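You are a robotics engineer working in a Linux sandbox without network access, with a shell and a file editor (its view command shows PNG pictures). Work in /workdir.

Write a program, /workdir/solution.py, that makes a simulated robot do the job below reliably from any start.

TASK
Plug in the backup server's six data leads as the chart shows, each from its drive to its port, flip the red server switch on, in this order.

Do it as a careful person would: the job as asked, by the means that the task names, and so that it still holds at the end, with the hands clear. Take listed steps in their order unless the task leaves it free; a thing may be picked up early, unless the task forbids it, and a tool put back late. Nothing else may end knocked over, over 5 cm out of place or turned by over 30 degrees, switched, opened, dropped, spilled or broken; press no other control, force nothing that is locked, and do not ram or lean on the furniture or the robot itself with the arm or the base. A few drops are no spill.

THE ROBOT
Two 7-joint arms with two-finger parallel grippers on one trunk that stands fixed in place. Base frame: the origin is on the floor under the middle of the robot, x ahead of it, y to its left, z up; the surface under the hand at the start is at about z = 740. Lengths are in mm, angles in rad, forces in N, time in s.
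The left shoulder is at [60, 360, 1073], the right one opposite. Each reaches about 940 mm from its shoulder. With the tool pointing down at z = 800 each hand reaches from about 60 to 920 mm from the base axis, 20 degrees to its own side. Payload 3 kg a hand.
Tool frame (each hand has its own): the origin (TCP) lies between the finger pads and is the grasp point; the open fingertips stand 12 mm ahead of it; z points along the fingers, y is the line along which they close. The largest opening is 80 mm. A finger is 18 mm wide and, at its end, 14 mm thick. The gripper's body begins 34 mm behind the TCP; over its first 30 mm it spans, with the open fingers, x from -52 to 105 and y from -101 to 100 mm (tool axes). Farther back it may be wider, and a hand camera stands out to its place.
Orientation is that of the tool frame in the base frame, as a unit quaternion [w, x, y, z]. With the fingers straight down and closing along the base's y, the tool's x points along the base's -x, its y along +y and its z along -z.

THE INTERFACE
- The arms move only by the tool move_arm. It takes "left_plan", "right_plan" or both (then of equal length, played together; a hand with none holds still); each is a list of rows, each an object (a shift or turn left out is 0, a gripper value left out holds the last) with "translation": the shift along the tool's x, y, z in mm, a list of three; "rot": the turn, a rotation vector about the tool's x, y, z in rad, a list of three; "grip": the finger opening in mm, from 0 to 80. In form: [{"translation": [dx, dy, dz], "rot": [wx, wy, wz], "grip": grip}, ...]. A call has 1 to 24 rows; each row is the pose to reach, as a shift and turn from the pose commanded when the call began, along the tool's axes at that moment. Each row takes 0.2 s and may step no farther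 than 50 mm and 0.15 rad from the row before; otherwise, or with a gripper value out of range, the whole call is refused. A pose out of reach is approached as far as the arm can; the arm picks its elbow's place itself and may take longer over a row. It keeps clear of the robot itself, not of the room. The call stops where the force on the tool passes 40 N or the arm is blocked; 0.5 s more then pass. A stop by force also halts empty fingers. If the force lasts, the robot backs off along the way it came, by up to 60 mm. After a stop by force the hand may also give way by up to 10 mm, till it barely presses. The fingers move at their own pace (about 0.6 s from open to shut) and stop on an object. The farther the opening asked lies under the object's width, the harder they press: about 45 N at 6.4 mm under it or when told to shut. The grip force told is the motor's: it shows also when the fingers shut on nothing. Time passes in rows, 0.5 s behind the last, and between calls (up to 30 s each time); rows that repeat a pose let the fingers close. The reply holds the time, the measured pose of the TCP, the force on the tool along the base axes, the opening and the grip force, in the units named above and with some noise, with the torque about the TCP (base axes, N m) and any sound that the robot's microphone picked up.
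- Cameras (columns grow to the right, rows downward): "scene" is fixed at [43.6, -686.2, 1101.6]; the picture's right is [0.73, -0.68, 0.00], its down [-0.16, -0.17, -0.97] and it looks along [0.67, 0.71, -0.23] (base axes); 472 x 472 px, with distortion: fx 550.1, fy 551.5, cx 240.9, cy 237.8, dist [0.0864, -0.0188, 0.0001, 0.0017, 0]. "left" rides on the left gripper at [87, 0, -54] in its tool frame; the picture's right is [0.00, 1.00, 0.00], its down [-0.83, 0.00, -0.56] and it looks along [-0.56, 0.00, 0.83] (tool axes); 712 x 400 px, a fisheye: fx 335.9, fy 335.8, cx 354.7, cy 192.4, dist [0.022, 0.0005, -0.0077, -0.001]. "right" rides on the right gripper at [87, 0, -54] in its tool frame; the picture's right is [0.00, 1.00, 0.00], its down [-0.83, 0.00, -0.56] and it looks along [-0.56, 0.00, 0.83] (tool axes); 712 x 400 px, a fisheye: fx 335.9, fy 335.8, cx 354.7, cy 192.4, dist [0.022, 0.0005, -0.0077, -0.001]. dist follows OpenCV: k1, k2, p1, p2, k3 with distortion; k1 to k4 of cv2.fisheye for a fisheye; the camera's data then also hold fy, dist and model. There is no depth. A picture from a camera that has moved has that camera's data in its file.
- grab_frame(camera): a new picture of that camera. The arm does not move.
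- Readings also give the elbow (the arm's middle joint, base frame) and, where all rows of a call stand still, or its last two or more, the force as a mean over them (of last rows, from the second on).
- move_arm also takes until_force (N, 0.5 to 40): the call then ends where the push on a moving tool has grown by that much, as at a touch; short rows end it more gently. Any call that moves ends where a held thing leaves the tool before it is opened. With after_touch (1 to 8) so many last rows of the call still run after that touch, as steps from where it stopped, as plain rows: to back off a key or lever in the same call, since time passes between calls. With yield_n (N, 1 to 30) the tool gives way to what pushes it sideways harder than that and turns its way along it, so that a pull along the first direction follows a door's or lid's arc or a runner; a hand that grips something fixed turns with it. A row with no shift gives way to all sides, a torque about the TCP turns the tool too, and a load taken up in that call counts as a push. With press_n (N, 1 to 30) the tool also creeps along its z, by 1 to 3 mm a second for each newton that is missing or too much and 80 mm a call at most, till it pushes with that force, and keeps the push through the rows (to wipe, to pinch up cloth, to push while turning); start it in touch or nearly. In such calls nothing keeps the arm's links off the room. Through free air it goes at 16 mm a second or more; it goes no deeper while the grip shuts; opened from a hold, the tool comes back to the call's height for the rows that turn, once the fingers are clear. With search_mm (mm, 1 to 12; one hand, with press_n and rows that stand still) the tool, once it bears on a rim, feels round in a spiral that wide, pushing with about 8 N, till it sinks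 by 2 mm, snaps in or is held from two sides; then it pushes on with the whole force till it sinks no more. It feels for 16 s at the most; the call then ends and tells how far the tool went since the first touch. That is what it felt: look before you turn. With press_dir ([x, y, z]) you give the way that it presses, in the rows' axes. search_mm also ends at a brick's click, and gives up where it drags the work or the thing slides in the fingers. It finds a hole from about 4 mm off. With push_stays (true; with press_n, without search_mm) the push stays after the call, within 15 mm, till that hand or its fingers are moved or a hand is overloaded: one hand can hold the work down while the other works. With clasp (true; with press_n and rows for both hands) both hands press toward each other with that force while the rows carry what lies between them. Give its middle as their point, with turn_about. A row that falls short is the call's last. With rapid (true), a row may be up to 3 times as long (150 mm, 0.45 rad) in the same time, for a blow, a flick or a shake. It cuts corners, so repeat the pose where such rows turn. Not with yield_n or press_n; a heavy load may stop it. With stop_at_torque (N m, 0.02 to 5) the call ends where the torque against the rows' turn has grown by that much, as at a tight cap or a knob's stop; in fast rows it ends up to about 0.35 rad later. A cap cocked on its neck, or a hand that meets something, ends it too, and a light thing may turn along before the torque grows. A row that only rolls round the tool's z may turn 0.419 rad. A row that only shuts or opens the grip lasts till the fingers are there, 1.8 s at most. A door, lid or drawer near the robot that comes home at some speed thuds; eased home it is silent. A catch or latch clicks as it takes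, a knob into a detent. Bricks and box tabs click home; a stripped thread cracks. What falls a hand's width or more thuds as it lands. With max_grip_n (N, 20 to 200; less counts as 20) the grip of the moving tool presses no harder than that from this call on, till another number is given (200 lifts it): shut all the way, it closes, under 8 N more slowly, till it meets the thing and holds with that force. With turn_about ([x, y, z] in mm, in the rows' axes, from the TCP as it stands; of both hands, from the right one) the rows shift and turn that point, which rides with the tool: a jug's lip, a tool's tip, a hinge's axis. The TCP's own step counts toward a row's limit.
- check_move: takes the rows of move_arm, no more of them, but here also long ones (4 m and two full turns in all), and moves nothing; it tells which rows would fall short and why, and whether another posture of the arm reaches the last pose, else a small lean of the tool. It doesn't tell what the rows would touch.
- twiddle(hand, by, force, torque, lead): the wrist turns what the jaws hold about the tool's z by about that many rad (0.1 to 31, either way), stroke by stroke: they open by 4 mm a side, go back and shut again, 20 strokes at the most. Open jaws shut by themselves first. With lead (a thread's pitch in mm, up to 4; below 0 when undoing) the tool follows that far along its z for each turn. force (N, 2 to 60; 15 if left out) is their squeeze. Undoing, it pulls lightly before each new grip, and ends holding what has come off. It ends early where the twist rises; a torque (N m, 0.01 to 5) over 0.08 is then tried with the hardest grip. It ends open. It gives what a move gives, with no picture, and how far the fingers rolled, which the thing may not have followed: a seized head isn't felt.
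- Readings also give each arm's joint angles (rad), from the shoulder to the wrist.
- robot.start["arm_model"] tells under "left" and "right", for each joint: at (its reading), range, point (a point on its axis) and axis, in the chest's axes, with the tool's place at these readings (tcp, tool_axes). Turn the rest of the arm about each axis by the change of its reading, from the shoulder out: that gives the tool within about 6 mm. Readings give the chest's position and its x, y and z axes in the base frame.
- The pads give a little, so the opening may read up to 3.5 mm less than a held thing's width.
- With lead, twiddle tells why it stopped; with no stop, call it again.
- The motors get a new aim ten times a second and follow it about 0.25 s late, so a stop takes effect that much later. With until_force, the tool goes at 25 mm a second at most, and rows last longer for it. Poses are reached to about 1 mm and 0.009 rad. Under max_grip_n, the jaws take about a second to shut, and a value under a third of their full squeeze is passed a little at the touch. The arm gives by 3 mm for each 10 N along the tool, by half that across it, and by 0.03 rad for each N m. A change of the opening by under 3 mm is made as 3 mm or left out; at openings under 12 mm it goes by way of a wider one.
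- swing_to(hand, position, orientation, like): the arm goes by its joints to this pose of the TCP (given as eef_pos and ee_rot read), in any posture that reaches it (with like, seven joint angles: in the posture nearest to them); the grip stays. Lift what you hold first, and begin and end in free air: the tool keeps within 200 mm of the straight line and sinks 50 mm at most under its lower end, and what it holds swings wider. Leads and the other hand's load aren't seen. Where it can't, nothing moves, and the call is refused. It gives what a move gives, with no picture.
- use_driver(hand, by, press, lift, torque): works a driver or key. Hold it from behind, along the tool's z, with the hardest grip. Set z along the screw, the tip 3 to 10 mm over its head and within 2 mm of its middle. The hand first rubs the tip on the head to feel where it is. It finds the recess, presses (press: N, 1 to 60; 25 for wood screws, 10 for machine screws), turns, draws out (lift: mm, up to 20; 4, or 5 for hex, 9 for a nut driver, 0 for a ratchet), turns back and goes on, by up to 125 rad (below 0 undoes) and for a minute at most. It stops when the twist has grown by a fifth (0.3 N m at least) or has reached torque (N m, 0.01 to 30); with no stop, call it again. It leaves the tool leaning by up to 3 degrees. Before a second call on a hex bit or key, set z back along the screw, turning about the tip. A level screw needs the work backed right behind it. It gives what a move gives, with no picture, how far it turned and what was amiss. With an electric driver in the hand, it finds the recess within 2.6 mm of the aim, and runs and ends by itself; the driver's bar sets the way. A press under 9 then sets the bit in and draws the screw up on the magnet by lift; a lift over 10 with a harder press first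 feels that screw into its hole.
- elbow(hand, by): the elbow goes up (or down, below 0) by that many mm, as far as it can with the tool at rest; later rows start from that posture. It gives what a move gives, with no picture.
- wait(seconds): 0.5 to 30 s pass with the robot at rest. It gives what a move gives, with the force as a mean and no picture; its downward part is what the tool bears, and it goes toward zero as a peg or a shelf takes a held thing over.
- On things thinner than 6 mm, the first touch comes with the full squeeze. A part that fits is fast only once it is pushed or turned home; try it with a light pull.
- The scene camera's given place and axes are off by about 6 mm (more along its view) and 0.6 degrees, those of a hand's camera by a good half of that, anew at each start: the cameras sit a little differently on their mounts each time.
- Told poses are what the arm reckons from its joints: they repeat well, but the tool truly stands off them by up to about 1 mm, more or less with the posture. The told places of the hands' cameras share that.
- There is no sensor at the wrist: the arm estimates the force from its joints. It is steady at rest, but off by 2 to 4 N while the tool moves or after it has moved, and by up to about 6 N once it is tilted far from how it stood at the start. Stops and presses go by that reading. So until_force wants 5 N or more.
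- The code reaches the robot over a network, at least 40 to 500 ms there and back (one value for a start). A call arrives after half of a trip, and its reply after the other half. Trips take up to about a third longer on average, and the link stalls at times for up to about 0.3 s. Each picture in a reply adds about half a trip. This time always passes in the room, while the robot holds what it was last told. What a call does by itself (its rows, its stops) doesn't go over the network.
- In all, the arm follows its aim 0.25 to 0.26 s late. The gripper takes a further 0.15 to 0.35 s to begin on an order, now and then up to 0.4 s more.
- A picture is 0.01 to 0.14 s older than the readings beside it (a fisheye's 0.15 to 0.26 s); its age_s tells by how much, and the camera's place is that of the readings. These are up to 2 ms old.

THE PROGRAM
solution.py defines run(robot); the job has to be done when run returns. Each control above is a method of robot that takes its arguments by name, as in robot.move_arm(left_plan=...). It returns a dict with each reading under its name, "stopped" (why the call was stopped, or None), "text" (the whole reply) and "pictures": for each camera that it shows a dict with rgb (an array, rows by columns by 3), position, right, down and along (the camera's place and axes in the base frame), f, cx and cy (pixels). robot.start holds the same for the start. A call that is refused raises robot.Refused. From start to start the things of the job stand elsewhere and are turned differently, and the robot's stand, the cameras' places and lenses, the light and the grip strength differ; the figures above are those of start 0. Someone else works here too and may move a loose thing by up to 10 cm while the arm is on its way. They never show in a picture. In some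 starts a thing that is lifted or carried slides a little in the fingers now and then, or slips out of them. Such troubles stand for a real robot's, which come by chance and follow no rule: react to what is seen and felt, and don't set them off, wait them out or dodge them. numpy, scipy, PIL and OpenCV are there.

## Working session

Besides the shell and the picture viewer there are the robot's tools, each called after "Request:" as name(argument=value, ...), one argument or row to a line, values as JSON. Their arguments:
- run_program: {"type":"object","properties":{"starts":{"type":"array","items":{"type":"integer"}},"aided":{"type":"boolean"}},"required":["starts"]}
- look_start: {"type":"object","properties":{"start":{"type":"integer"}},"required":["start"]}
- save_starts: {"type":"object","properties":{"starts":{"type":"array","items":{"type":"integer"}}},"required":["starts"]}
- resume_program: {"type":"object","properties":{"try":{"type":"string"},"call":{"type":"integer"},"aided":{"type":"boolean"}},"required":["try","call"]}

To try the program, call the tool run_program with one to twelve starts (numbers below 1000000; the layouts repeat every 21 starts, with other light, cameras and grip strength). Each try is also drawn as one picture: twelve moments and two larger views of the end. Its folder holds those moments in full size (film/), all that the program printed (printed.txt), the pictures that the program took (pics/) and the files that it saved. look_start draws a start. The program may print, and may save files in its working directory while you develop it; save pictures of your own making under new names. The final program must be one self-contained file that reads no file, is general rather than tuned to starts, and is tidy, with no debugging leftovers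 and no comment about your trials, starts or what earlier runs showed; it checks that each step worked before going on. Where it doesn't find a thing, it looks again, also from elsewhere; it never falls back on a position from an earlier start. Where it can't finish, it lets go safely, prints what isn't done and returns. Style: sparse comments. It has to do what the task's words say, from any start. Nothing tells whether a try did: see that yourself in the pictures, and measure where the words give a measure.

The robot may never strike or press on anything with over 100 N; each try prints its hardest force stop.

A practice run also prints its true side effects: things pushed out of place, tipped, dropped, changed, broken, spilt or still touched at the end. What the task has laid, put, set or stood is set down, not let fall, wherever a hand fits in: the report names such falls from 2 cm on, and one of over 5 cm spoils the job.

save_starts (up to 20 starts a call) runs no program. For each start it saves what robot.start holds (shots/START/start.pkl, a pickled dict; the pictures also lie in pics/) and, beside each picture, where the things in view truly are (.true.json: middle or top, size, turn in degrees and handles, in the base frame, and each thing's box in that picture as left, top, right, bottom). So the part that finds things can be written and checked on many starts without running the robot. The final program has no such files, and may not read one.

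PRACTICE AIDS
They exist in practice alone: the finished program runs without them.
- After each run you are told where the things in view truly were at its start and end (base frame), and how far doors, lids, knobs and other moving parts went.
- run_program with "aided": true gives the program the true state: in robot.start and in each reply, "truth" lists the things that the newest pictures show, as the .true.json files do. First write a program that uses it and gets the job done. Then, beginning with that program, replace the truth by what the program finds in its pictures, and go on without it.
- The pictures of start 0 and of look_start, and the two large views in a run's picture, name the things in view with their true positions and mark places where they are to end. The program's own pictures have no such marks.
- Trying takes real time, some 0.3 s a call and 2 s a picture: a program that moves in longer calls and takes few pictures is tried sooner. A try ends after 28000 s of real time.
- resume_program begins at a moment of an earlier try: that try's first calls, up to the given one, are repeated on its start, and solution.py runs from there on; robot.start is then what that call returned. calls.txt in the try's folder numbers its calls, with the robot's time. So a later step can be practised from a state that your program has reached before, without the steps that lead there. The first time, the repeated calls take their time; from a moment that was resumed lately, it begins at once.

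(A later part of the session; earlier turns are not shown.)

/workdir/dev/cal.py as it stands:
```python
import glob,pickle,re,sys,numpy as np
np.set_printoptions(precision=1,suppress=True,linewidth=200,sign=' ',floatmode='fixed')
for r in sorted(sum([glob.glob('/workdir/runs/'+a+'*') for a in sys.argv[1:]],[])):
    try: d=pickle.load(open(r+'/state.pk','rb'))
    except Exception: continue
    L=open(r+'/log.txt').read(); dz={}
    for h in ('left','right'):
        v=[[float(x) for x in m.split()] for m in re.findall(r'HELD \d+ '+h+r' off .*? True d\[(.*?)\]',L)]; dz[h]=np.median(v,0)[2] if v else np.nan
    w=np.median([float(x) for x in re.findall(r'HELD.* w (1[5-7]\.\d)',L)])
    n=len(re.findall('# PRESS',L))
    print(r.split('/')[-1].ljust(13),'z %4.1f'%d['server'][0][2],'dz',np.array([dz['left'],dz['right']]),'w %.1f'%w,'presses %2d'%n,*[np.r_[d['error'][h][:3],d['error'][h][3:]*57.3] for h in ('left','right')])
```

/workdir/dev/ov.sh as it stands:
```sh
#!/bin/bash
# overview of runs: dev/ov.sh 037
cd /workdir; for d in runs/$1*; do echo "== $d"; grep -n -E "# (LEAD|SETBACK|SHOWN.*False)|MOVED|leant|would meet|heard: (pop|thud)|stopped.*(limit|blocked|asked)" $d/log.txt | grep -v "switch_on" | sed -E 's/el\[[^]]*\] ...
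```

Request:
run_program(
  starts=[79,121,115,139,71,74,98,64,66,70,72,75],
  aided=true,
)

```text
start 79: the program ran to its end; ended at 1088 s after 705 calls; force stops 1, the hardest at 40 N; side effects: none; picture: runs/052_start79/film.png
truly, at the start (base frame, mm): red data lead middle [725.0, 141.0, 744.0]; red plug middle [618.0, 167.0, 746.0], turned -91.0 degrees; red plug middle [618.0, 119.0, 746.0], turned -90.0 degrees; yellow data lead middle [564.0, -380.0, 743.0]; yellow plug middle [457.0, -360.0, 746.0], turned -88.0 degrees; yellow plug middle [458.0, -407.0, 746.0], turned -88.0 degrees; green data lead middle [659.0, 289.0, 743.0]; green plug middle [566.0, 347.0, 746.0], turned -109.0 degrees; green plug middle [550.0, 302.0, 746.0], turned -110.0 degrees; blue data lead middle [796.0, -565.0, 743.0]; blue plug middle [711.0, -497.0, 746.0], turned -116.0 degrees; blue plug middle [690.0, -540.0, 746.0], turned -116.0 degrees; white data lead middle [652.0, 184.0, 743.0]; white plug middle [543.0, 185.0, 746.0], turned -79.0 degrees; white plug middle [553.0, 138.0, 746.0], turned -79.0 degrees; purple data lead middle [672.0, -318.0, 743.0]
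truly, at the end (base frame, mm): red data lead middle [607.0, -10.0, 924.0]; red plug middle [685.0, 31.0, 870.0], turned -178.0 degrees; red plug middle [549.0, -17.0, 792.0], turned -177.0 degrees; yellow data lead middle [650.0, -97.0, 875.0]; yellow plug middle [688.0, -9.0, 870.0], turned -177.0 degrees; yellow plug middle [554.0, -97.0, 792.0], turned 2.0 degrees; green data lead middle [612.0, -57.0, 875.0]; green plug middle [690.0, -49.0, 870.0], turned -179.0 degrees; green plug middle [547.0, 23.0, 792.0], turned 1.0 degrees; blue data lead middle [622.0, -91.0, 853.0]; blue plug middle [559.0, -177.0, 792.0], turned -175.0 degrees; blue plug middle [692.0, -89.0, 870.0], turned 4.0 degrees; white data lead middle [655.0, -45.0, 864.0]; white plug middle [552.0, -57.0, 792.0], turned -175.0 degrees; white plug middle [694.0, -129.0, 870.0], turned 4.0 degrees; purple data lead middle [632.0, -100.0, 902.0]
truly, parts that move: red server switch turns from 0 (shut) to 26 (open) degrees: -0 at the start, -0 to 26 on the way, 26 at the end
switch truth [26.0] 12
All six leads are plugged in, and the server is on.

start 121: the program ran to its end; ended at 1342 s after 750 calls; force stops 1, the hardest at 40 N; side effects: none; picture: runs/052_start121/film.png
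truly, at the start (base frame, mm): red data lead middle [725.0, 141.0, 744.0]; red plug middle [618.0, 167.0, 746.0], turned -91.0 degrees; red plug middle [618.0, 119.0, 746.0], turned -90.0 degrees; yellow data lead middle [564.0, -380.0, 743.0]; yellow plug middle [457.0, -360.0, 746.0], turned -88.0 degrees; yellow plug middle [458.0, -407.0, 746.0], turned -88.0 degrees; green data lead middle [659.0, 289.0, 743.0]; green plug middle [566.0, 347.0, 746.0], turned -109.0 degrees; green plug middle [550.0, 302.0, 746.0], turned -110.0 degrees; blue data lead middle [796.0, -565.0, 743.0]; blue plug middle [711.0, -497.0, 746.0], turned -116.0 degrees; blue plug middle [690.0, -540.0, 746.0], turned -116.0 degrees; white data lead middle [652.0, 184.0, 743.0]; white plug middle [543.0, 185.0, 746.0], turned -79.0 degrees; white plug middle [553.0, 138.0, 746.0], turned -79.0 degrees; purple data lead middle [672.0, -318.0, 743.0]
truly, at the end (base frame, mm): red data lead middle [636.0, -41.0, 901.0]; red plug middle [685.0, 31.0, 870.0], turned -178.0 degrees; red plug middle [550.0, -17.0, 792.0], turned -177.0 degrees; yellow data lead middle [649.0, -98.0, 874.0]; yellow plug middle [687.0, -9.0, 870.0], turned -178.0 degrees; yellow plug middle [554.0, -97.0, 792.0], turned 2.0 degrees; green data lead middle [612.0, -58.0, 877.0]; green plug middle [690.0, -49.0, 870.0], turned -179.0 degrees; green plug middle [547.0, 23.0, 792.0], turned 1.0 degrees; blue data lead middle [621.0, -91.0, 852.0]; blue plug middle [559.0, -177.0, 792.0], turned -175.0 degrees; blue plug middle [692.0, -89.0, 870.0], turned 5.0 degrees; white data lead middle [656.0, -48.0, 874.0]; white plug middle [552.0, -57.0, 792.0], turned -175.0 degrees; white plug middle [695.0, -129.0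, 870.0], turned 4.0 degrees; purple data lead middle [631.0, -104.0, 900.0]
truly, parts that move: red server switch turns from 0 (shut) to 26 (open) degrees: 25.9 at the start, 25.9 to 25.9 on the way, 25.9 at the end
switch truth [25.9] 12
All six leads are plugged in, and the server is on.

start 115: the program ran to its end; ended at 1400 s after 728 calls; force stops 1, the hardest at 40 N; side effects: none; picture: runs/052_start115/film.png
truly, at the start (base frame, mm): red data lead middle [553.0, 37.0, 743.0]; red plug middle [463.0, 99.0, 746.0], turned -110.0 degrees; red plug middle [445.0, 55.0, 746.0], turned -113.0 degrees; yellow data lead middle [542.0, -405.0, 743.0]; yellow plug middle [433.0, -392.0, 746.0], turned -84.0 degrees; yellow plug middle [438.0, -440.0, 746.0], turned -84.0 degrees; green data lead middle [558.0, 262.0, 743.0]; green plug middle [469.0, 326.0, 746.0], turned -113.0 degrees; green plug middle [450.0, 281.0, 746.0], turned -113.0 degrees; blue data lead middle [591.0, -560.0, 743.0]; blue plug middle [490.0, -518.0, 746.0], turned -100.0 degrees; blue plug middle [482.0, -565.0, 746.0], turned -100.0 degrees; white data lead middle [563.0, 152.0, 743.0]; white plug middle [478.0, 220.0, 746.0], turned -116.0 degrees; white plug middle [457.0, 177.0, 746.0], turned -116.0 degrees; purple data lead middle [556.0, -328.0, 743.0]
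truly, at the end (base frame, mm): red data lead middle [701.0, -47.0, 880.0]; red plug middle [752.0, 24.0, 870.0], turned -177.0 degrees; red plug middle [618.0, -26.0, 792.0], turned 4.0 degrees; yellow data lead middle [695.0, -78.0, 849.0]; yellow plug middle [623.0, -106.0, 792.0], turned -178.0 degrees; yellow plug middle [755.0, -16.0, 870.0], turned -177.0 degrees; green data lead middle [693.0, -56.0, 856.0]; green plug middle [758.0, -56.0, 870.0], turned -177.0 degrees; green plug middle [615.0, 14.0, 792.0], turned 3.0 degrees; blue data lead middle [696.0, -118.0, 841.0]; blue plug middle [760.0, -96.0, 870.0], turned 5.0 degrees; blue plug middle [629.0, -186.0, 792.0], turned 6.0 degrees; white data lead middle [697.0, -73.0, 846.0]; white plug middle [763.0, -136.0, 870.0], turned 6.0 degrees; white plug middle [620.0, -66.0, 792.0], turned 6.0 degrees; purple data lead middle [706.0, -111.0, 887.0]
truly, parts that move: red server switch turns from 0 (shut) to 26 (open) degrees: 26 at the start, 26 to 26 on the way, 26 at the end
switch truth [26.0] 16
All six leads are plugged in, and the server is on.

start 139: the program ran to its end; ended at 1467 s after 870 calls; force stops 1, the hardest at 40 N; side effects: none; picture: runs/052_start139/film.png
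truly, at the start (base frame, mm): red data lead middle [602.0, 91.0, 743.0]; red plug middle [519.0, 163.0, 746.0], turned -119.0 degrees; red plug middle [496.0, 121.0, 746.0], turned -119.0 degrees; yellow data lead middle [623.0, -396.0, 743.0]; yellow plug middle [518.0, -366.0, 746.0], turned -93.0 degrees; yellow plug middle [515.0, -414.0, 746.0], turned -93.0 degrees; green data lead middle [537.0, 353.0, 743.0]; green plug middle [433.0, 321.0, 746.0], turned -60.0 degrees; green plug middle [456.0, 279.0, 746.0], turned -60.0 degrees; blue data lead middle [739.0, -629.0, 743.0]; blue plug middle [670.0, -543.0, 746.0], turned -128.0 degrees; blue plug middle [640.0, -581.0, 746.0], turned -128.0 degrees; white data lead middle [718.0, 298.0, 743.0]; white plug middle [609.0, 287.0, 746.0], turned -72.0 degrees; white plug middle [624.0, 242.0, 746.0], turned -72.0 degrees; purple data lead middle [578.0, -228.0, 743.0]
truly, at the end (base frame, mm): red data lead middle [718.0, 26.0, 854.0]; red plug middle [671.0, -10.0, 792.0], turned 178.0 degrees; red plug middle [810.0, 26.0, 870.0], turned 177.0 degrees; yellow data lead middle [763.0, -99.0, 876.0]; yellow plug middle [809.0, -14.0, 870.0], turned 176.0 degrees; yellow plug middle [668.0, -89.0, 792.0], turned -4.0 degrees; green data lead middle [728.0, -57.0, 876.0]; green plug middle [807.0, -54.0, 870.0], turned 177.0 degrees; green plug middle [672.0, 31.0, 792.0], turned -4.0 degrees; blue data lead middle [739.0, -108.0, 841.0]; blue plug middle [806.0, -94.0, 870.0], turned -1.0 degrees; blue plug middle [665.0, -169.0, 792.0], turned 0.0 degrees; white data lead middle [774.0, -47.0, 874.0]; white plug middle [670.0, -49.0, 792.0], turned 180.0 degrees; white plug middle [805.0, -134.0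, 870.0], turned 0.0 degrees; purple data lead middle [754.0, -106.0, 902.0]
switch truth [] 16
All six leads are plugged in, and the server is on.

start 71: the program ran to its end; ended at 2410 s after 1503 calls; force stops 0; side effects: none; picture: runs/052_start71/film.png
truly, at the start (base frame, mm): red data lead middle [505.0, 300.0, 743.0]; red plug middle [395.0, 299.0, 746.0], turned -77.0 degrees; red plug middle [406.0, 252.0, 746.0], turned -77.0 degrees; yellow data lead middle [762.0, -204.0, 743.0]; yellow plug middle [654.0, -233.0, 746.0], turned -66.0 degrees; yellow plug middle [679.0, -270.0, 746.0], turned -62.0 degrees; green data lead middle [586.0, 487.0, 743.0]; green plug middle [484.0, 525.0, 746.0], turned -98.0 degrees; green plug middle [477.0, 478.0, 746.0], turned -98.0 degrees; blue data lead middle [609.0, -421.0, 743.0]; blue plug middle [526.0, -350.0, 746.0], turned -118.0 degrees; blue plug middle [504.0, -393.0, 746.0], turned -118.0 degrees; white data lead middle [586.0, 384.0, 743.0]; white plug middle [481.0, 414.0, 746.0], turned -93.0 degrees; white plug middle [478.0, 366.0, 746.0], turned -93.0 degrees; purple data lead middle [644.0, -159.0, 743.0]
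truly, at the end (base frame, mm): red data lead middle [505.0, 300.0, 743.0]; red plug middle [395.0, 299.0, 746.0], turned -77.0 degrees; red plug middle [406.0, 252.0, 746.0], turned -77.0 degrees; yellow data lead middle [589.0, 47.0, 878.0]; yellow plug middle [621.0, 131.0, 870.0], turned -178.0 degrees; yellow plug middle [488.0, 44.0, 792.0], turned 2.0 degrees; green data lead middle [586.0, 487.0, 743.0]; green plug middle [484.0, 525.0, 746.0], turned -98.0 degrees; green plug middle [477.0, 478.0, 746.0], turned -98.0 degrees; blue data lead middle [555.0, 50.0, 854.0]; blue plug middle [492.0, -36.0, 792.0], turned -176.0 degrees; blue plug middle [625.0, 52.0, 870.0], turned 4.0 degrees; white data lead middle [586.0, 384.0, 743.0]; white plug middle [481.0, 414.0, 746.0], turned -93.0 degrees; white plug middle [478.0, 366.0, 746.0], turned -93.0 degrees; purple data lead middle [455.0, -109.0, 757.0]
 line 1506, in withdraw
    self.rise(hand, self.room.off_shelf(p - 40 * R[:, 2] * (p[2] < 1000), R)[0], 250)
    ~~~~~~~~~^^^^^^^^^^^^^^^^^^^^^^^^^^^^^^^^^^^^^^^^^^^^^^^^^^^^^^^^^^^^^^^^^^^^^^^^
  File "solution.py", line 1645, in g
    r=f(self,*a,**k)
  File "solution.py", line 1465, in rise
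    self.room.park(hand)
    ~~~~~~~~~~~~~~^^^^^^
  File "solution.py", line 848, in park
    self.arms.swing(hand, (np.array([470.0, y * OUT[hand], 1070.0]), attitude(0, -8 * DEG)))
    ~~~~~~~~~~~~~~~^^^^^^^^^^^^^^^^^^^^^^^^^^^^^^^^^^^^^^^^^^^^^^^^^^^^^^^^^^^^^^^^^^^^^^^^^
  File "solution.py", line 287, in swing
    arrived = self.call("swing_to", hand=hand, position=p.tolist(), orientation=[w, x, y, z], like=like)
  File "solution.py", line 1625, in _logged
    if self.read['time']>CAP[0]: raise KeyError('dev cap')
                                 ^^^^^^^^^^^^^^^^^^^^^^^^^
KeyError: 'dev cap'

start 74: the program ran to its end; ended at 1388 s after 727 calls; force stops 1, the hardest at 40 N; side effects: none; picture: runs/052_start74/film.png
truly, at the start (base frame, mm): red data lead middle [536.0, 259.0, 743.0]; red plug middle [424.0, 277.0, 746.0], turned -67.0 degrees; red plug middle [443.0, 233.0, 746.0], turned -67.0 degrees; yellow data lead middle [516.0, -275.0, 743.0]; yellow plug middle [403.0, -265.0, 746.0], turned -60.0 degrees; yellow plug middle [427.0, -306.0, 746.0], turned -60.0 degrees; green data lead middle [540.0, 443.0, 743.0]; green plug middle [437.0, 408.0, 746.0], turned -58.0 degrees; green plug middle [462.0, 367.0, 746.0], turned -58.0 degrees; blue data lead middle [711.0, -403.0, 743.0]; blue plug middle [603.0, -423.0, 746.0], turned -67.0 degrees; blue plug middle [622.0, -467.0, 746.0], turned -67.0 degrees; white data lead middle [679.0, 322.0, 743.0]; white plug middle [570.0, 335.0, 746.0], turned -84.0 degrees; white plug middle [575.0, 287.0, 746.0], turned -84.0 degrees; purple data lead middle [676.0, -218.0, 743.0]
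truly, at the end (base frame, mm): red data lead middle [566.0, 103.0, 901.0]; red plug middle [511.0, 56.0, 792.0], turned -2.0 degrees; red plug middle [651.0, 89.0, 870.0], turned 175.0 degrees; yellow data lead middle [600.0, -37.0, 872.0]; yellow plug middle [648.0, 48.0, 870.0], turned 177.0 degrees; yellow plug middle [507.0, -24.0, 792.0], turned -4.0 degrees; green data lead middle [583.0, 58.0, 851.0]; green plug middle [513.0, 96.0, 792.0], turned 178.0 degrees; green plug middle [646.0, 9.0, 870.0], turned 175.0 degrees; blue data lead middle [575.0, -26.0, 850.0]; blue plug middle [502.0, -103.0, 792.0], turned 179.0 degrees; blue plug middle [644.0, -31.0, 870.0], turned -1.0 degrees; white data lead middle [612.0, 16.0, 865.0]; white plug middle [509.0, 17.0, 792.0], turned 179.0 degrees; white plug middle [642.0, -71.0, 870.0], turned -2.0 degrees; purple data lead middle [594.0, -41.0, 878.0]
truly, parts that move: red server switch turns from 0 (shut) to 26 (open) degrees: 26 at the start, 26 to 26 on the way, 26 at the end
switch truth [26.0] 10
All six leads are plugged in, and the server is on.

start 98: the program ran to its end; ended at 1259 s after 774 calls; force stops 0; side effects: none; picture: runs/052_start98/film.png
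truly, at the start (base frame, mm): red data lead middle [567.0, 102.0, 743.0]; red plug middle [459.0, 86.0, 746.0], turned -69.0 degrees; red plug middle [476.0, 41.0, 746.0], turned -69.0 degrees; yellow data lead middle [650.0, -378.0, 743.0]; yellow plug middle [542.0, -396.0, 746.0], turned -68.0 degrees; yellow plug middle [561.0, -441.0, 746.0], turned -68.0 degrees; green data lead middle [630.0, 280.0, 743.0]; green plug middle [541.0, 344.0, 746.0], turned -113.0 degrees; green plug middle [522.0, 300.0, 746.0], turned -113.0 degrees; blue data lead middle [552.0, -488.0, 743.0]; blue plug middle [443.0, -474.0, 746.0], turned -85.0 degrees; blue plug middle [448.0, -522.0, 746.0], turned -85.0 degrees; white data lead middle [665.0, 185.0, 743.0]; white plug middle [568.0, 235.0, 746.0], turned -105.0 degrees; white plug middle [556.0, 189.0, 746.0], turned -105.0 degrees; purple data lead middle [567.0, -260.0, 743.0]
truly, at the end (base frame, mm): red data lead middle [711.0, -34.0, 871.0]; red plug middle [661.0, -42.0, 792.0], turned -172.0 degrees; red plug middle [791.0, 18.0, 870.0], turned -172.0 degrees; yellow data lead middle [770.0, -113.0, 873.0]; yellow plug middle [797.0, -21.0, 870.0], turned -172.0 degrees; yellow plug middle [674.0, -121.0, 792.0], turned 8.0 degrees; green data lead middle [729.0, -78.0, 872.0]; green plug middle [804.0, -61.0, 870.0], turned -173.0 degrees; green plug middle [655.0, -3.0, 792.0], turned 7.0 degrees; blue data lead middle [745.0, -124.0, 841.0]; blue plug middle [810.0, -100.0, 870.0], turned 10.0 degrees; blue plug middle [685.0, -201.0, 792.0], turned 11.0 degrees; white data lead middle [770.0, -61.0, 874.0]; white plug middle [667.0, -82.0, 792.0], turned -170.0 degrees; white plug middle [816.0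, -140.0, 870.0], turned 10.0 degrees; purple data lead middle [761.0, -118.0, 887.0]
switch truth [] 16
All six leads are plugged in, and the server is on.

start 64: the program ran to its end; ended at 1224 s after 722 calls; force stops 0; side effects: none; picture: runs/052_start64/film.png
truly, at the start (base frame, mm): red data lead middle [530.0, 175.0, 743.0]; red plug middle [429.0, 140.0, 746.0], turned -63.0 degrees; red plug middle [450.0, 97.0, 746.0], turned -63.0 degrees; yellow data lead middle [556.0, -221.0, 743.0]; yellow plug middle [448.0, -236.0, 746.0], turned -70.0 degrees; yellow plug middle [464.0, -281.0, 746.0], turned -70.0 degrees; green data lead middle [609.0, 414.0, 743.0]; green plug middle [535.0, 494.0, 746.0], turned -125.0 degrees; green plug middle [507.0, 455.0, 746.0], turned -125.0 degrees; blue data lead middle [622.0, -302.0, 743.0]; blue plug middle [516.0, -333.0, 746.0], turned -61.0 degrees; blue plug middle [539.0, -375.0, 746.0], turned -61.0 degrees; white data lead middle [576.0, 336.0, 743.0]; white plug middle [473.0, 375.0, 746.0], turned -97.0 degrees; white plug middle [468.0, 327.0, 746.0], turned -97.0 degrees; purple data lead middle [544.0, -151.0, 744.0]
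truly, at the end (base frame, mm): red data lead middle [702.0, 55.0, 896.0]; red plug middle [745.0, 129.0, 870.0], turned -175.0 degrees; red plug middle [612.0, 73.0, 792.0], turned -174.0 degrees; yellow data lead middle [717.0, -3.0, 881.0]; yellow plug middle [748.0, 88.0, 871.0], turned -174.0 degrees; yellow plug middle [622.0, -7.0, 792.0], turned 6.0 degrees; green data lead middle [677.0, 35.0, 872.0]; green plug middle [754.0, 49.0, 870.0], turned -174.0 degrees; green plug middle [608.0, 112.0, 792.0], turned 5.0 degrees; blue data lead middle [680.0, 14.0, 856.0]; blue plug middle [631.0, -86.0, 792.0], turned 8.0 degrees; blue plug middle [759.0, 10.0, 870.0], turned 7.0 degrees; white data lead middle [725.0, 43.0, 871.0]; white plug middle [617.0, 33.0, 792.0], turned -171.0 degrees; white plug middle [763.0, -30.0, 870.0], turned 8.0 degrees; purple data lead middle [694.0, -10.0, 889.0]
truly, parts that move: red server switch turns from 0 (shut) to 26 (open) degrees: -0 at the start, -0 to 26 on the way, 26 at the end
switch truth [26.0] 15
All six leads are plugged in, and the server is on.

start 66: the program ran to its end; ended at 1394 s after 790 calls; force stops 0; side effects: none; picture: runs/052_start66/film.png
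truly, at the start (base frame, mm): red data lead middle [543.0, 94.0, 743.0]; red plug middle [435.0, 85.0, 746.0], turned -76.0 degrees; red plug middle [447.0, 39.0, 746.0], turned -76.0 degrees; yellow data lead middle [739.0, -409.0, 743.0]; yellow plug middle [636.0, -372.0, 746.0], turned -97.0 degrees; yellow plug middle [630.0, -420.0, 746.0], turned -97.0 degrees; green data lead middle [670.0, 424.0, 743.0]; green plug middle [570.0, 379.0, 746.0], turned -53.0 degrees; green plug middle [599.0, 341.0, 746.0], turned -53.0 degrees; blue data lead middle [517.0, -428.0, 743.0]; blue plug middle [413.0, -462.0, 746.0], turned -59.0 degrees; blue plug middle [438.0, -503.0, 746.0], turned -59.0 degrees; white data lead middle [725.0, 249.0, 743.0]; white plug middle [616.0, 250.0, 746.0], turned -78.0 degrees; white plug middle [625.0, 204.0, 746.0], turned -78.0 degrees; purple data lead middle [546.0, -273.0, 743.0]
truly, at the end (base frame, mm): red data lead middle [696.0, -55.0, 902.0]; red plug middle [760.0, 12.0, 870.0], turned 177.0 degrees; red plug middle [620.0, -22.0, 792.0], turned 178.0 degrees; yellow data lead middle [694.0, -83.0, 855.0]; yellow plug middle [617.0, -102.0, 792.0], turned 176.0 degrees; yellow plug middle [758.0, -28.0, 870.0], turned 176.0 degrees; green data lead middle [693.0, -38.0, 840.0]; green plug middle [622.0, 18.0, 792.0], turned 176.0 degrees; green plug middle [757.0, -68.0, 870.0], turned 176.0 degrees; blue data lead middle [673.0, -93.0, 858.0]; blue plug middle [614.0, -182.0, 792.0], turned 0.0 degrees; blue plug middle [755.0, -108.0, 870.0], turned -1.0 degrees; white data lead middle [693.0, -107.0, 840.0]; white plug middle [753.0, -148.0, 870.0], turned 0.0 degrees; white plug middle [619.0, -62.0, 792.0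], turned -3.0 degrees; purple data lead middle [682.0, -165.0, 853.0]
truly, parts that move: red server switch turns from 0 (shut) to 26 (open) degrees: -0 at the start, -0 to 26 on the way, 26 at the end
switch truth [26.0] 13
All six leads are plugged in, and the server is on.

start 70: the program ran to its end; ended at 1137 s after 704 calls; force stops 1, the hardest at 40 N; side effects: none; picture: runs/052_start70/film.png
truly, at the start (base frame, mm): red data lead middle [593.0, 179.0, 743.0]; red plug middle [485.0, 196.0, 746.0], turned -86.0 degrees; red plug middle [488.0, 148.0, 746.0], turned -86.0 degrees; yellow data lead middle [613.0, -374.0, 743.0]; yellow plug middle [504.0, -358.0, 746.0], turned -86.0 degrees; yellow plug middle [508.0, -405.0, 746.0], turned -86.0 degrees; green data lead middle [694.0, 408.0, 743.0]; green plug middle [585.0, 399.0, 746.0], turned -73.0 degrees; green plug middle [600.0, 353.0, 746.0], turned -73.0 degrees; blue data lead middle [663.0, -546.0, 743.0]; blue plug middle [582.0, -472.0, 746.0], turned -120.0 degrees; blue plug middle [558.0, -514.0, 746.0], turned -120.0 degrees; white data lead middle [745.0, 239.0, 743.0]; white plug middle [654.0, 300.0, 746.0], turned -111.0 degrees; white plug middle [637.0, 255.0, 746.0], turned -111.0 degrees; purple data lead middle [561.0, -228.0, 743.0]
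truly, at the end (base frame, mm): red data lead middle [705.0, -18.0, 882.0]; red plug middle [755.0, 54.0, 870.0], turned -179.0 degrees; red plug middle [620.0, 8.0, 792.0], turned 2.0 degrees; yellow data lead middle [724.0, -72.0, 877.0]; yellow plug middle [757.0, 14.0, 870.0], turned -178.0 degrees; yellow plug middle [623.0, -72.0, 792.0], turned 2.0 degrees; green data lead middle [690.0, -32.0, 862.0]; green plug middle [759.0, -26.0, 870.0], turned -179.0 degrees; green plug middle [617.0, 48.0, 792.0], turned 1.0 degrees; blue data lead middle [695.0, -86.0, 839.0]; blue plug middle [760.0, -66.0, 870.0], turned 3.0 degrees; blue plug middle [626.0, -152.0, 792.0], turned 5.0 degrees; white data lead middle [697.0, -45.0, 845.0]; white plug middle [762.0, -106.0, 870.0], turned 3.0 degrees; white plug middle [621.0, -32.0, 792.0], turned 4.0 degrees; purple data lead middle [705.0, -148.0, 839.0]
truly, parts that move: red server switch turns from 0 (shut) to 26 (open) degrees: -0 at the start, -0 to -0 on the way, -0 at the end
switch truth [] 16
All six leads are plugged in, and the server is on.

start 72: the program ran to its end; ended at 1344 s after 788 calls; force stops 1, the hardest at 40 N; side effects: none; picture: runs/052_start72/film.png
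truly, at the start (base frame, mm): red data lead middle [595.0, 103.0, 743.0]; red plug middle [488.0, 120.0, 746.0], turned -89.0 degrees; red plug middle [489.0, 72.0, 746.0], turned -89.0 degrees; yellow data lead middle [572.0, -307.0, 743.0]; yellow plug middle [483.0, -261.0, 746.0], turned -59.0 degrees; yellow plug middle [508.0, -302.0, 746.0], turned -59.0 degrees; green data lead middle [723.0, 321.0, 743.0]; green plug middle [625.0, 369.0, 746.0], turned -104.0 degrees; green plug middle [614.0, 322.0, 746.0], turned -104.0 degrees; blue data lead middle [724.0, -519.0, 743.0]; blue plug middle [624.0, -476.0, 746.0], turned -101.0 degrees; blue plug middle [615.0, -523.0, 746.0], turned -101.0 degrees; white data lead middle [635.0, 247.0, 743.0]; white plug middle [526.0, 234.0, 746.0], turned -71.0 degrees; white plug middle [542.0, 189.0, 746.0], turned -71.0 degrees; purple data lead middle [742.0, -316.0, 743.0]
truly, at the end (base frame, mm): red data lead middle [745.0, -69.0, 899.0]; red plug middle [814.0, -14.0, 870.0], turned 165.0 degrees; red plug middle [670.0, -19.0, 792.0], turned 166.0 degrees; yellow data lead middle [744.0, -118.0, 880.0]; yellow plug middle [804.0, -53.0, 870.0], turned -16.0 degrees; yellow plug middle [651.0, -97.0, 792.0], turned -15.0 degrees; green data lead middle [736.0, -75.0, 863.0]; green plug middle [680.0, 19.0, 792.0], turned 164.0 degrees; green plug middle [795.0, -92.0, 870.0], turned -15.0 degrees; blue data lead middle [715.0, -135.0, 834.0]; blue plug middle [785.0, -130.0, 870.0], turned -13.0 degrees; blue plug middle [631.0, -174.0, 792.0], turned -12.0 degrees; white data lead middle [727.0, -104.0, 842.0]; white plug middle [775.0, -169.0, 870.0], turned -13.0 degrees; white plug middle [661.0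, -58.0, 792.0], turned -13.0 degrees; purple data lead middle [710.0, -196.0, 838.0]
truly, parts that move: red server switch turns from 0 (shut) to 26 (open) degrees: -0 at the start, -0 to -0 on the way, -0 at the end
switch truth [] 16
All six leads are plugged in, and the server is on.

start 75: the program ran to its end; ended at 1140 s after 736 calls; force stops 1, the hardest at 40 N; side effects: none; picture: runs/052_start75/film.png
truly, at the start (base frame, mm): red data lead middle [678.0, 156.0, 743.0]; red plug middle [594.0, 225.0, 746.0], turned -117.0 degrees; red plug middle [572.0, 183.0, 746.0], turned -117.0 degrees; yellow data lead middle [577.0, -340.0, 743.0]; yellow plug middle [464.0, -339.0, 746.0], turned -57.0 degrees; yellow plug middle [490.0, -379.0, 746.0], turned -57.0 degrees; green data lead middle [516.0, 353.0, 743.0]; green plug middle [431.0, 421.0, 746.0], turned -112.0 degrees; green plug middle [409.0, 378.0, 746.0], turned -116.0 degrees; blue data lead middle [508.0, -429.0, 743.0]; blue plug middle [398.0, -438.0, 746.0], turned -73.0 degrees; blue plug middle [413.0, -484.0, 746.0], turned -73.0 degrees; white data lead middle [563.0, 332.0, 744.0]; white plug middle [455.0, 317.0, 746.0], turned -69.0 degrees; white plug middle [471.0, 271.0, 746.0], turned -71.0 degrees; purple data lead middle [681.0, -300.0, 743.0]
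truly, at the end (base frame, mm): red data lead middle [653.0, -26.0, 881.0]; red plug middle [563.0, 4.0, 792.0], turned 174.0 degrees; red plug middle [704.0, 33.0, 870.0], turned -6.0 degrees; yellow data lead middle [657.0, -84.0, 880.0]; yellow plug middle [701.0, -7.0, 870.0], turned -7.0 degrees; yellow plug middle [557.0, -76.0, 792.0], turned -6.0 degrees; green data lead middle [634.0, -44.0, 874.0]; green plug middle [567.0, 44.0, 792.0], turned 173.0 degrees; green plug middle [697.0, -47.0, 870.0], turned -7.0 degrees; blue data lead middle [611.0, -69.0, 855.0]; blue plug middle [550.0, -155.0, 792.0], turned -3.0 degrees; blue plug middle [695.0, -87.0, 870.0], turned -4.0 degrees; white data lead middle [665.0, -43.0, 874.0]; white plug middle [560.0, -36.0, 792.0], turned 177.0 degrees; white plug middle [691.0, -127.0, 870.0], turned -3.0 degrees; purple data lead middle [642.0, -94.0, 886.0]
truly, parts that move: red server switch turns from 0 (shut) to 26 (open) degrees: -0 at the start, -0 to 26 on the way, 26 at the end
switch truth [26.0] 11
All six leads are plugged in, and the server is on.
```

```bash
cd /workdir; dev/ov.sh 052 25; python3 dev/cal.py 052
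```

```text
== runs/052_start115
15:blue 132:white 250:green 357:yellow 454:red 
467: 890.5 rdraw_out move l p[378 222 786] hd-21 ln20 w16.2 F[ 1 -1 -1]  stopped in row 12 (left hand): the force on the tool changed by as much as was asked
586:purple 
== runs/052_start121
15:blue 
120: 219.0 bpress move l p[ 554 -177  800] hd4 ln48 w11.5 F[-2 -1  2]  the left tool went since the first touch: [2.3, -0.2, -8.9] | heard: snap | | stopped in row 8 (left hand): the force on the tool passed it
126:white 248:green 355:yellow 
451:   # SETBACK insert a move ended early: out of reach
473:   # SETBACK insert a move ended early: out of reach
504:   # SETBACK insert a move ended early: out of reach
525:red 622:purple 
== runs/052_start139
15:blue 140:white 269:green 387:yellow 506:red 
519: 815.9 rdraw_out move l p[444 171 784] hd-29 ln20 w16.1 F[1 0 1]  stopped in row 7 (left hand): the force on the tool changed by as much as was asked
528: 834.1 rdraw_out move l p[440 175 764] hd-29 ln0 w16.1 F[ 3 -3 -2]  stopped in row 3 (left hand): the force on the tool changed by as much as was asked
531: 840.1 rdraw_out move l p[439 175 763] hd-29 ln0 w16.1 F[ 5 -3  0]  stopped in row 2 (left hand): the force on the tool changed by as much as was asked
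539:   # SETBACK draw_out the red lead is stuck under the server
559: 912.3 rdraw_out move l p[447 179 780] hd-34 ln4 w16.1 F[ 4 -2  0]  stopped in row 2 (left hand): the force on the tool changed by as much as was asked
568: 931.6 rdraw_out move l p[442 188 763] hd-34 ln0 w16.1 F[ 0 -2  0]  stopped in row 3 (left hand): the force on the tool changed by as much as was asked
571: 936.4 rdraw_out move l p[441 188 763] hd-34 ln0 w16.1 F[ 3 -2  0]  stopped in row 2 (left hand): the force on the tool changed by as much as was asked
579:   # SETBACK draw_out the red lead is stuck under the server
599:1008.6 rdraw_out move l p[443 186 780] hd-21 ln2 w16.1 F[ 2 -2 -2]  stopped in row 2 (left hand): the force on the tool changed by as much as was asked
727:purple 
== runs/052_start64
15:blue 136:white 253:green 360:yellow 469:red 581:purple 
== runs/052_start66
15:blue 
103: 178.2 bto_drive move l p[ 691   94 1042] hd-90 ln1 w11.2 F[ 1  0 -1]  heard: thud | stopped in row 13 (right hand): the held thing left the tool
104: 178.2 bto_drive move r p[ 750 -112 1018] hd90 ln20 w0.0 F[ 0  0 -1]  heard: thud | stopped in row 13 (right hand): the held thing left the tool
105:   # SETBACK to_drive the plug slipped out of the right hand
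168:white 309:green 427:yellow 528:red 648:purple 
== runs/052_start70
15:blue 137:white 250:green 357:yellow 453:red 564:purple 
== runs/052_start71
18:blue 
73:   # SETBACK hanging the hanging blue plug was not seen
100:   # SETBACK hanging the hanging blue plug was not seen
189:white 
220:   # SETBACK home_in the white plug was not seen from close by
257:   # SETBACK home_in the white plug was not seen from close by
302:   # SETBACK home_in the white plug was not seen from close by
353:   # SETBACK home_in the white plug was not seen from close by
398:   # SETBACK home_in the white plug was not seen from close by
443:   # SETBACK home_in the white plug was not seen from close by
465:green 
504:   # SETBACK home_in the green plug was not seen from close by
549:   # SETBACK home_in the green plug was not seen from close by
584:   # SETBACK search no green plug was found within reach
619:   # SETBACK search no green plug was found within reach
654:   # SETBACK search no green plug was found within reach
699:   # SETBACK home_in the green plug was not seen from close by
721:yellow 827:red 
842:   # SETBACK home_in the red plug was not seen from close by
879:   # SETBACK home_in the red plug was not seen from close by
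924:   # SETBACK home_in the red plug was not seen from close by
975:   # SETBACK home_in the red plug was not seen from close by
1020:   # SETBACK home_in the red plug was not seen from close by
1065:   # SETBACK home_in the red plug was not seen from close by
1087:purple 
== runs/052_start72
15:blue 128:white 250:green 362:yellow 502:red 627:purple 
== runs/052_start74
15:blue 122:white 259:green 374:yellow 480:red 591:purple 
== runs/052_start75
15:blue 137:white 264:green 375:yellow 484:red 595:purple 
== runs/052_start79
15:blue 126:white 253:green 363:yellow 460:red 563:purple 
== runs/052_start98
15:blue 
70:   # SETBACK let_hang the plug slipped out of the left hand
175:white 294:green 408:yellow 526:red 639:purple 
052_start115  z  0.1 dz [-0.3 -0.9] w 16.2 presses 18 [-3.8  0.1  3.8 -0.0  0.0 -0.0] [ 1.1 -0.3  6.6 -0.2  0.2 -0.1]
052_start121  z  0.3 dz [ 0.1 -1.1] w 16.0 presses 23 [-0.8 -1.7  0.0 -0.2  0.2  0.1] [ 2.5 -0.2  4.1 -0.2 -0.0 -0.1]
052_start139  z -0.0 dz [-0.2 -1.5] w 16.3 presses 27 [-1.9 -2.2 -3.0  0.1  0.1 -0.0] [ 1.7 -0.3 -5.4  0.2  0.2  0.1]
052_start64   z  0.0 dz [-0.3 -0.9] w 16.2 presses 19 [ 1.8 -0.7  5.2  0.0 -0.2 -0.2] [ 0.6  0.6 -1.8  0.0  0.1 -0.1]
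052_start66   z -0.0 dz [-0.9 -1.1] w 16.0 presses 18 [-0.9  0.6  2.0 -0.3  0.1  0.4] [ 2.6  0.7  1.4 -0.4  0.1 -0.1]
052_start70   z  0.0 dz [-0.8 -0.9] w 16.4 presses 18 [ 1.7 -4.0 -7.1 -0.1  0.2 -0.1] [ 0.6 -1.3  5.7 -0.1 -0.3  0.3]
052_start71   z  0.0 dz [-1.1 -0.3] w 16.3 presses  5 [-2.7 -1.3 -3.7 -0.1 -0.1 -0.1] [ 0.4  2.5 -0.6 -0.4 -0.2  0.2]
052_start72   z  0.1 dz [-0.1 -1.5] w 16.3 presses 18 [ 0.2 -1.5 -2.2  0.1  0.2 -0.0] [ 0.3 -1.9  3.5 -0.5 -0.0 -0.1]
052_start74   z  0.1 dz [-0.3 -0.8] w 16.1 presses 18 [-3.4 -1.3  6.2  0.3  0.1  0.3] [-0.5  0.9 -3.1 -0.5  0.1  0.1]
052_start75   z  0.2 dz [-0.4 -1.3] w 16.2 presses 17 [-0.4  1.7 -4.7 -0.1  0.3 -0.4] [-1.5 -1.3  5.0 -0.4 -0.2  0.1]
052_start79   z  0.3 dz [-0.4 -0.5] w 16.4 presses 18 [ 0.4 -4.3  3.6 -0.2  0.1  0.1] [ 0.1  0.4 -3.1 -0.2  0.2 -0.1]
052_start98   z  0.4 dz [ 0.3 -1.2] w 16.2 presses 21 [ 1.7 -1.9 -1.9 -0.3  0.1  0.1] [ -1.3  -2.5 -12.0  -0.1   0.0  -0.2]
```

```bash
cd /workdir; n=$(grep -n "LEAD white" runs/052_start71/log.txt | head -1 | cut -d: -f1); sed -n "1,20p;$n,$((n+60))p" runs/052_start71/log.txt | cut -c1-250
```

```text
   2.1 survey swin l p[ 470  351 1070] hd-0 ln8 w80.2 F[-1 -1 -2] el[  35  360 1399] q[ 0.  -0.3  0.   2.4  0.   1.2  0. ] 
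   3.7 survey swin r p[ 469 -350 1070] hd0 ln8 w80.2 F[ 0  0 -1] el[  33 -360 1398] q[ 0.  -0.3  0.   2.4  0.   1.2  0. ] 
   7.7 survey move l p[544 222 926] hd-78 ln24 w80.2 F[-1  0 -2] el[ 159  335 1383] q[ 0.3  0.1 -0.1  2.4  0.8  0.6 -1.8] 
  11.1 survey move l p[573 112 947] hd-7 ln1 w80.2 F[-2  0 -2] el[ 189  285 1364] q[ 0.6  0.2 -0.2  2.1  0.   0.8  0.3] 
  14.2 survey move l p[436  92 861] hd-5 ln33 w80.2 F[ 0 -1 -3] el[  63  131 1306] q[ 1.9  0.7 -1.4  2.6 -1.2 -0.4  1.9] 
  16.3 survey move l p[415  75 936] hd-3 ln18 w80.2 F[ 0  1 -3] el[ 138  379 1389] q[ 1.7 -0.2 -1.1  2.6 -0.9  0.5  1.3] 
  18.7 survey move l p[ 471  137 1051] hd3 ln49 w80.2 F[ 0 -1 -4] el[  92  480 1375] q[ 1.4 -0.5 -0.8  2.7 -1.6  0.8  1.8] 
  20.0 survey elbo l p[ 471  136 1051] hd3 ln49 w80.2 F[ 0 -1 -3] el[  62  438 1390] q[ 1.1 -0.4 -0.5  2.7 -1.6  0.6  1.8] left hand out of reach, approached as far as the arm can: row 1
  23.8 survey swin l p[ 470  350 1070] hd-0 ln8 w80.2 F[-1  0 -1] el[  35  360 1399] q[ 0.  -0.3  0.   2.4  0.   1.2  0. ] 
  27.3 survey move r p[560 -78 927] hd84 ln24 w80.2 F[ 0  0 -1] el[ 197 -302 1364] q[ 0.3  0.2  0.2  2.3  0.6  0.5 -1.5] 
  30.8 survey move r p[575  29 948] hd13 ln1 w80.2 F[ 0 -1  0] el[ 212 -225 1328] q[ 0.8  0.4 -0.2  1.8  0.1  0.9  0.4] 
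  33.1 survey move r p[440  39 863] hd11 ln32 w80.2 F[-2 -2  1] el[  98 -160 1329] q[ 1.7  0.5 -0.9  2.4 -0.8 -0.   1.5] 
  35.0 survey move r p[416  54 938] hd8 ln19 w80.2 F[ 0  0 -4] el[ 120 -256 1377] q[ 1.4  0.1 -0.5  2.4 -0.4  0.4  1.1] 
  37.2 survey move r p[ 477   -3 1053] hd3 ln49 w80.2 F[ 1  0 -2] el[ 108 -348 1396] q[ 1.4 -0.1 -0.6  2.4 -1.4  0.6  1.8] 
  41.0 survey swin r p[ 470 -350 1070] hd0 ln8 w80.2 F[-1  1  0] el[  36 -360 1399] q[ 0.  -0.3  0.   2.4  0.   1.2  0. ] 
  46.6 survey move l p[ 562  -40 1060] hd-0 ln46 w80.2 F[-1  0 -4] el[ 168  301 1375] q[ 0.1  0.2  0.7  2.1 -1.2  0.6  1.7] 
  50.3 survey swin l p[ 470  414 1070] hd0 ln8 w80.2 F[ 0  0 -2] el[  38  360 1399] q[-0.1 -0.3 -0.   2.4 -0.   1.2 -0.1] 
   # LEAD blue
  51.7 bpick swin l p[ 470  414 1070] hd0 ln8 w80.2 F[ 0  0 -2] el[  38  360 1399] q[-0.1 -0.3 -0.   2.4 -0.   1.2 -0.1] 
  52.6 bpick swin r p[ 470 -350 1070] hd0 ln8 w80.2 F[-2  0  1] el[  36 -360 1399] q[ 0.  -0.3  0.   2.4  0.   1.2  0. ] 
   # LEAD white
 342.3 wpick swin l p[ 470  414 1070] hd-0 ln8 w25.8 F[-1 -1 -1] el[  38  357 1399] q[-0.1 -0.3  0.   2.4 -0.   1.2 -0.1] 
 343.2 wpick swin r p[ 470 -350 1070] hd-0 ln8 w30.0 F[-1  3  1] el[  35 -360 1399] q[ 0.  -0.3  0.   2.4  0.   1.2  0. ] 
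   # TABLE 63 [(0.52, [772.0, -109.0], 'd[ 294.4 -475.4    0.3] yaw-64 tilt90/90'), (0.51, [480.0, 363.0], 'd[ 2.2 -3.5 -0. ] yaw-5 tilt90/90')]
   # TABLE 64 [(0.54, [578.0, 339.0], 'd[100.9 -26.9  -0.1] yaw-31 tilt90/90'), (0.51, [620.0, 338.0], 'd[142.4 -28.6   0. ] yaw-14 tilt90/90')]
 346.9 wsearch swin l p[374 349 982] hd0 ln18 w25.8 F[ 0 -1 -1] el[  13  361 1396] q[ 0.  -0.4  0.   2.7  0.   1.2  0. ] 
 347.8 wsearch move l p[374 350 982] hd0 ln18 w25.8 F[ 0  0 -2] el[  13  361 1396] q[ 0.  -0.4  0.   2.7  0.   1.2  0. ] 
   # TABLE 65 [(0.55, [827.0, -391.0], 'd[ 348.4 -756.8    0.1] yaw-61 tilt90/90'), (0.52, [835.0, -405.0], 'd[ 356.8 -771.7   -0.2] yaw-56 tilt90/90')]
 350.4 wsearch swin l p[ 470  415 1070] hd-0 ln8 w25.8 F[ 0  0 -1] el[  39  359 1399] q[-0.1 -0.3 -0.   2.4 -0.   1.2 -0.1] 
 351.7 wsearch swin r p[ 376 -349  982] hd-0 ln19 w30.0 F[-4  0  0] el[  15 -360 1396] q[ 0.  -0.4  0.   2.7  0.   1.2  0. ] 
 352.6 wsearch move r p[ 376 -349  982] hd-0 ln19 w30.0 F[-4  0  0] el[  15 -360 1396] q[ 0.  -0.4  0.   2.7  0.   1.2  0. ] 
   # TABLE 66 []
 355.3 wsearch swin r p[ 471 -350 1070] hd-0 ln8 w30.0 F[-4  0  0] el[  37 -360 1399] q[ 0.  -0.3  0.   2.4  0.   1.2  0. ] 
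 357.8 wsearch swin l p[395  80 981] hd-0 ln19 w25.8 F[-1  1 -1] el[ 111  325 1394] q[ 0.7 -0.1 -0.1  2.4  0.2  1.1  0.5] 
 358.8 wsearch move l p[395  80 981] hd0 ln19 w25.8 F[ 0  1 -1] el[ 111  325 1394] q[ 0.7 -0.1 -0.1  2.4  0.2  1.1  0.5] 
   # TABLE 67 []
 362.2 wsearch swin l p[ 470  414 1070] hd0 ln8 w25.8 F[ 1 -2 -1] el[  38  359 1399] q[-0.1 -0.3 -0.   2.4 -0.   1.2 -0.1] 
 364.5 wsearch swin r p[396 -79 982] hd-0 ln19 w30.0 F[-2  0 -1] el[ 112 -324 1393] q[ 0.7 -0.1 -0.1  2.3  0.2  1.1  0.5] 
 365.4 wsearch move r p[396 -80 983] hd-0 ln19 w30.0 F[-2  0 -1] el[ 112 -325 1393] q[ 0.7 -0.1 -0.1  2.3  0.2  1.1  0.5] 
   # TABLE 68 [(0.89, [478.0, 366.0], 'd[-0.1 -0.2 -0. ] yaw-1 tilt90/90'), (0.89, [481.0, 414.0], 'd[-0.1  0.1  0. ] yaw0 tilt90/90'), (0.53, [637.0, 392.0], 'd[156.8 -22.1  -0.1] yaw-33 tilt90/90')]
 368.6 wsearch swin r p[ 470 -350 1070] hd0 ln8 w30.0 F[-2  1 -1] el[  35 -361 1399] q[ 0.  -0.3 -0.   2.4  0.   1.2  0. ] 
 370.3 wpick swin l p[ 481  414 1040] hd-3 ln0 w25.8 F[-2 -1 -1] el[  35  359 1399] q[-0.1 -0.3 -0.   2.5 -0.   1.  -0.2] 
 371.2 wpick move l p[ 481  414 1040] hd-3 ln0 w25.8 F[-1 -1 -1] el[  35  359 1399] q[-0.1 -0.3 -0.   2.5 -0.   1.  -0.2] 
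 373.3 whome_in move l p[482 414 835] hd-3 ln0 w25.8 F[ 0 -2 -1] el[ 186  375 1374] q[-0.1  0.1 -0.   2.6  0.   0.4 -0.2] 
   # TABLE 69 []
 375.8 whome_in move l p[482 414 835] hd-3 ln0 w25.8 F[ 0 -2 -1] el[ 186  375 1374] q[-0.1  0.1 -0.   2.6  0.   0.4 -0.2] 
   # TABLE 70 []
 378.3 whome_in move l p[482 414 875] hd-3 ln0 w25.8 F[-1 -1 -2] el[ 149  371 1387] q[-0.1  0.  -0.   2.6  0.   0.5 -0.2] 
   # TABLE 71 []
 380.8 whome_in move l p[482 414 835] hd-3 ln0 w25.8 F[-1  0  0] el[ 187  375 1374] q[-0.1  0.1 -0.   2.6  0.   0.4 -0.2] 
   # TABLE 72 []
   # SETBACK home_in the white plug was not seen from close by
 383.7 wwithdraw move l p[482 414 835] hd-3 ln0 w30.0 F[-1  0  0] el[ 186  375 1374] q[-0.1  0.1 -0.   2.6  0.   0.4 -0.2] 
 394.3 wrise move l p[ 481  414 1070] hd-3 ln0 w30.0 F[-1  0 -3] el[  23  359 1397] q[-0.1 -0.4 -0.   2.5 -0.   1.1 -0.2] 
 395.4 wrise swin l p[ 470  414 1070] hd0 ln8 w30.0 F[ 2 -1 -2] el[  38  359 1399] q[-0.1 -0.3 -0.   2.4 -0.   1.2 -0.1] 
 396.7 wwithdraw move r p[ 470 -350 1070] hd0 ln8 w30.0 F[-2  0  0] el[  36 -361 1399] q[ 0.  -0.3 -0.   2.4  0.   1.2  0. ] 
 398.2 wrise move r p[ 470 -350 1070] hd0 ln8 w30.0 F[-2  0 -1] el[  36 -361 1399] q[ 0.  -0.3 -0.   2.4  0.   1.2  0. ] 
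 399.1 wrise swin r p[ 470 -350 1070] hd0 ln8 w30.0 F[-2  0  0] el[  36 -361 1399] q[ 0.  -0.3 -0.   2.4  0.   1.2  0. ] 
 400.2 wpick swin l p[ 470  414 1070] hd0 ln8 w30.0 F[ 2 -1 -2] el[  38  359 1399] q[-0.1 -0.3 -0.   2.4 -0.   1.2 -0.1] 
 401.1 wpick swin r p[ 470 -350 1070] hd0 ln8 w30.0 F[-2  0  0] el[  36 -361 1399] q[ 0.  -0.3 -0.   2.4  0.   1.2  0. ] 
   # TABLE 73 []
   # TABLE 74 [(0.55, [591.0, 336.0], 'd[113.7 -29.9  -0.1] yaw-32 tilt90/90'), (0.54, [571.0, 341.0], 'd[ 92.4 -25.1  -0.1] yaw11 tilt90/90')]
 404.9 wsearch swin l p[375 350 981] hd-0 ln18 w30.0 F[-1  0 -1] el[  13  361 1396] q[ 0.  -0.4  0.   2.7  0.   1.2  0. ] 
 405.8 wsearch move l p[375 350 981] hd-0 ln19 w30.0 F[ 0  0 -2] el[  14  361 1396] q[ 0.  -0.4 -0.   2.7  0.   1.2  0. ] 
   # TABLE 75 [(0.55, [813.0, -377.0], 'd[ 334.9 -743.     0. ] yaw-57 tilt90/90'), (0.55, [794.0, -341.0], 'd[ 315.7 -706.4    0.4] yaw-71 tilt90/90'), (0.53, [799.0, -353.0], 'd[ 321.  -718.2   -0.4] yaw-61 tilt90/90')]
 408.4 wsearch swin l p[ 470  414 1070] hd-0 ln8 w30.0 F[ 0  0 -3] el[  39  359 1399] q[-0.1 -0.3 -0.   2.4 -0.   1.2 -0.1] 
 409.7 wsearch swin r p[ 376 -350  982] hd0 ln19 w30.0 F[-3  1  1] el[  15 -362 1397] q[ 0.  -0.4 -0.   2.7  0.   1.2  0. ] 
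 410.7 wsearch move r p[ 377 -350  982] hd0 ln19 w30.0 F[-3  1  0] el[  16 -362 1397] q[ 0.  -0.4 -0.   2.7  0.   1.2  0. ] 
   # TABLE 76 []
 413.2 wsearch swin r p[ 471 -350 1070] hd0 ln8 w30.0 F[-2  1 -1] el[  36 -361 1399] q[ 0.  -0.3 -0.   2.4 -0.   1.2  0. ] 
 415.7 wsearch swin l p[395  79 982] hd0 ln19 w30.0 F[-1  0 -1] el[ 112  326 1394] q[ 0.8 -0.1 -0.1  2.4  0.2  1.1  0.5] 
 416.6 wsearch move l p[395  80 982] hd0 ln19 w30.0 F[-1  0 -1] el[ 112  326 1394] q[ 0.8 -0.1 -0.1  2.4  0.2  1.1  0.5] 
   # TABLE 77 []
 420.3 wsearch swin l p[ 470  414 1070] hd0 ln8 w30.0 F[-1 -2 -2] el[  39  358 1399] q[-0.1 -0.3 -0.   2.4 -0.   1.2 -0.1] 
 422.4 wsearch swin r p[396 -80 983] hd-0 ln18 w30.0 F[-3 -1 -1] el[ 111 -325 1394] q[ 0.7 -0.1 -0.1  2.4  0.2  1.1  0.5] 
 423.3 wsearch move r p[396 -80 983] hd-0 ln19 w30.0 F[-3 -2  0] el[ 111 -325 1394] q[ 0.7 -0.1 -0.1  2.4  0.2  1.1  0.5] 
   # TABLE 78 [(0.91, [478.0, 366.0], 'd[-0.5 -0.2 -0.1] yaw-0 tilt90/90'), (0.88, [481.0, 414.0], 'd[-0.5 -0.   0. ] yaw-1 tilt90/90'), (0.52, [639.0, 391.0], 'd[158.3 -23.3  -0.1] yaw-30 tilt90/90')]
 426.6 wsearch swin r p[ 470 -350 1070] hd0 ln8 w30.0 F[-1  0 -1] el[  34 -361 1399] q[ 0.  -0.3 -0.   2.4  0.   1.2  0. ] 
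 428.2 wpick swin l p[ 478  366 1040] hd-3 ln0 w30.0 F[-1  0 -2] el[  28  360 1398] q[-0.  -0.4  0.   2.5  0.   1.  -0.1] 
 429.4 wpick move l p[ 478  366 1040] hd-3 ln0 w25.1 F[-1  0 -2] el[  27  360 1398] q[-0.  -0.4  0.   2.5  0.   1.  -0.1] 
 431.5 whome_in move l p[478 366 835] hd-3 ln0 w25.1 F[ 0  1 -1] el[ 183  362 1376] q[-0.   0.1  0.   2.7  0.   0.3 -0.1] 
```

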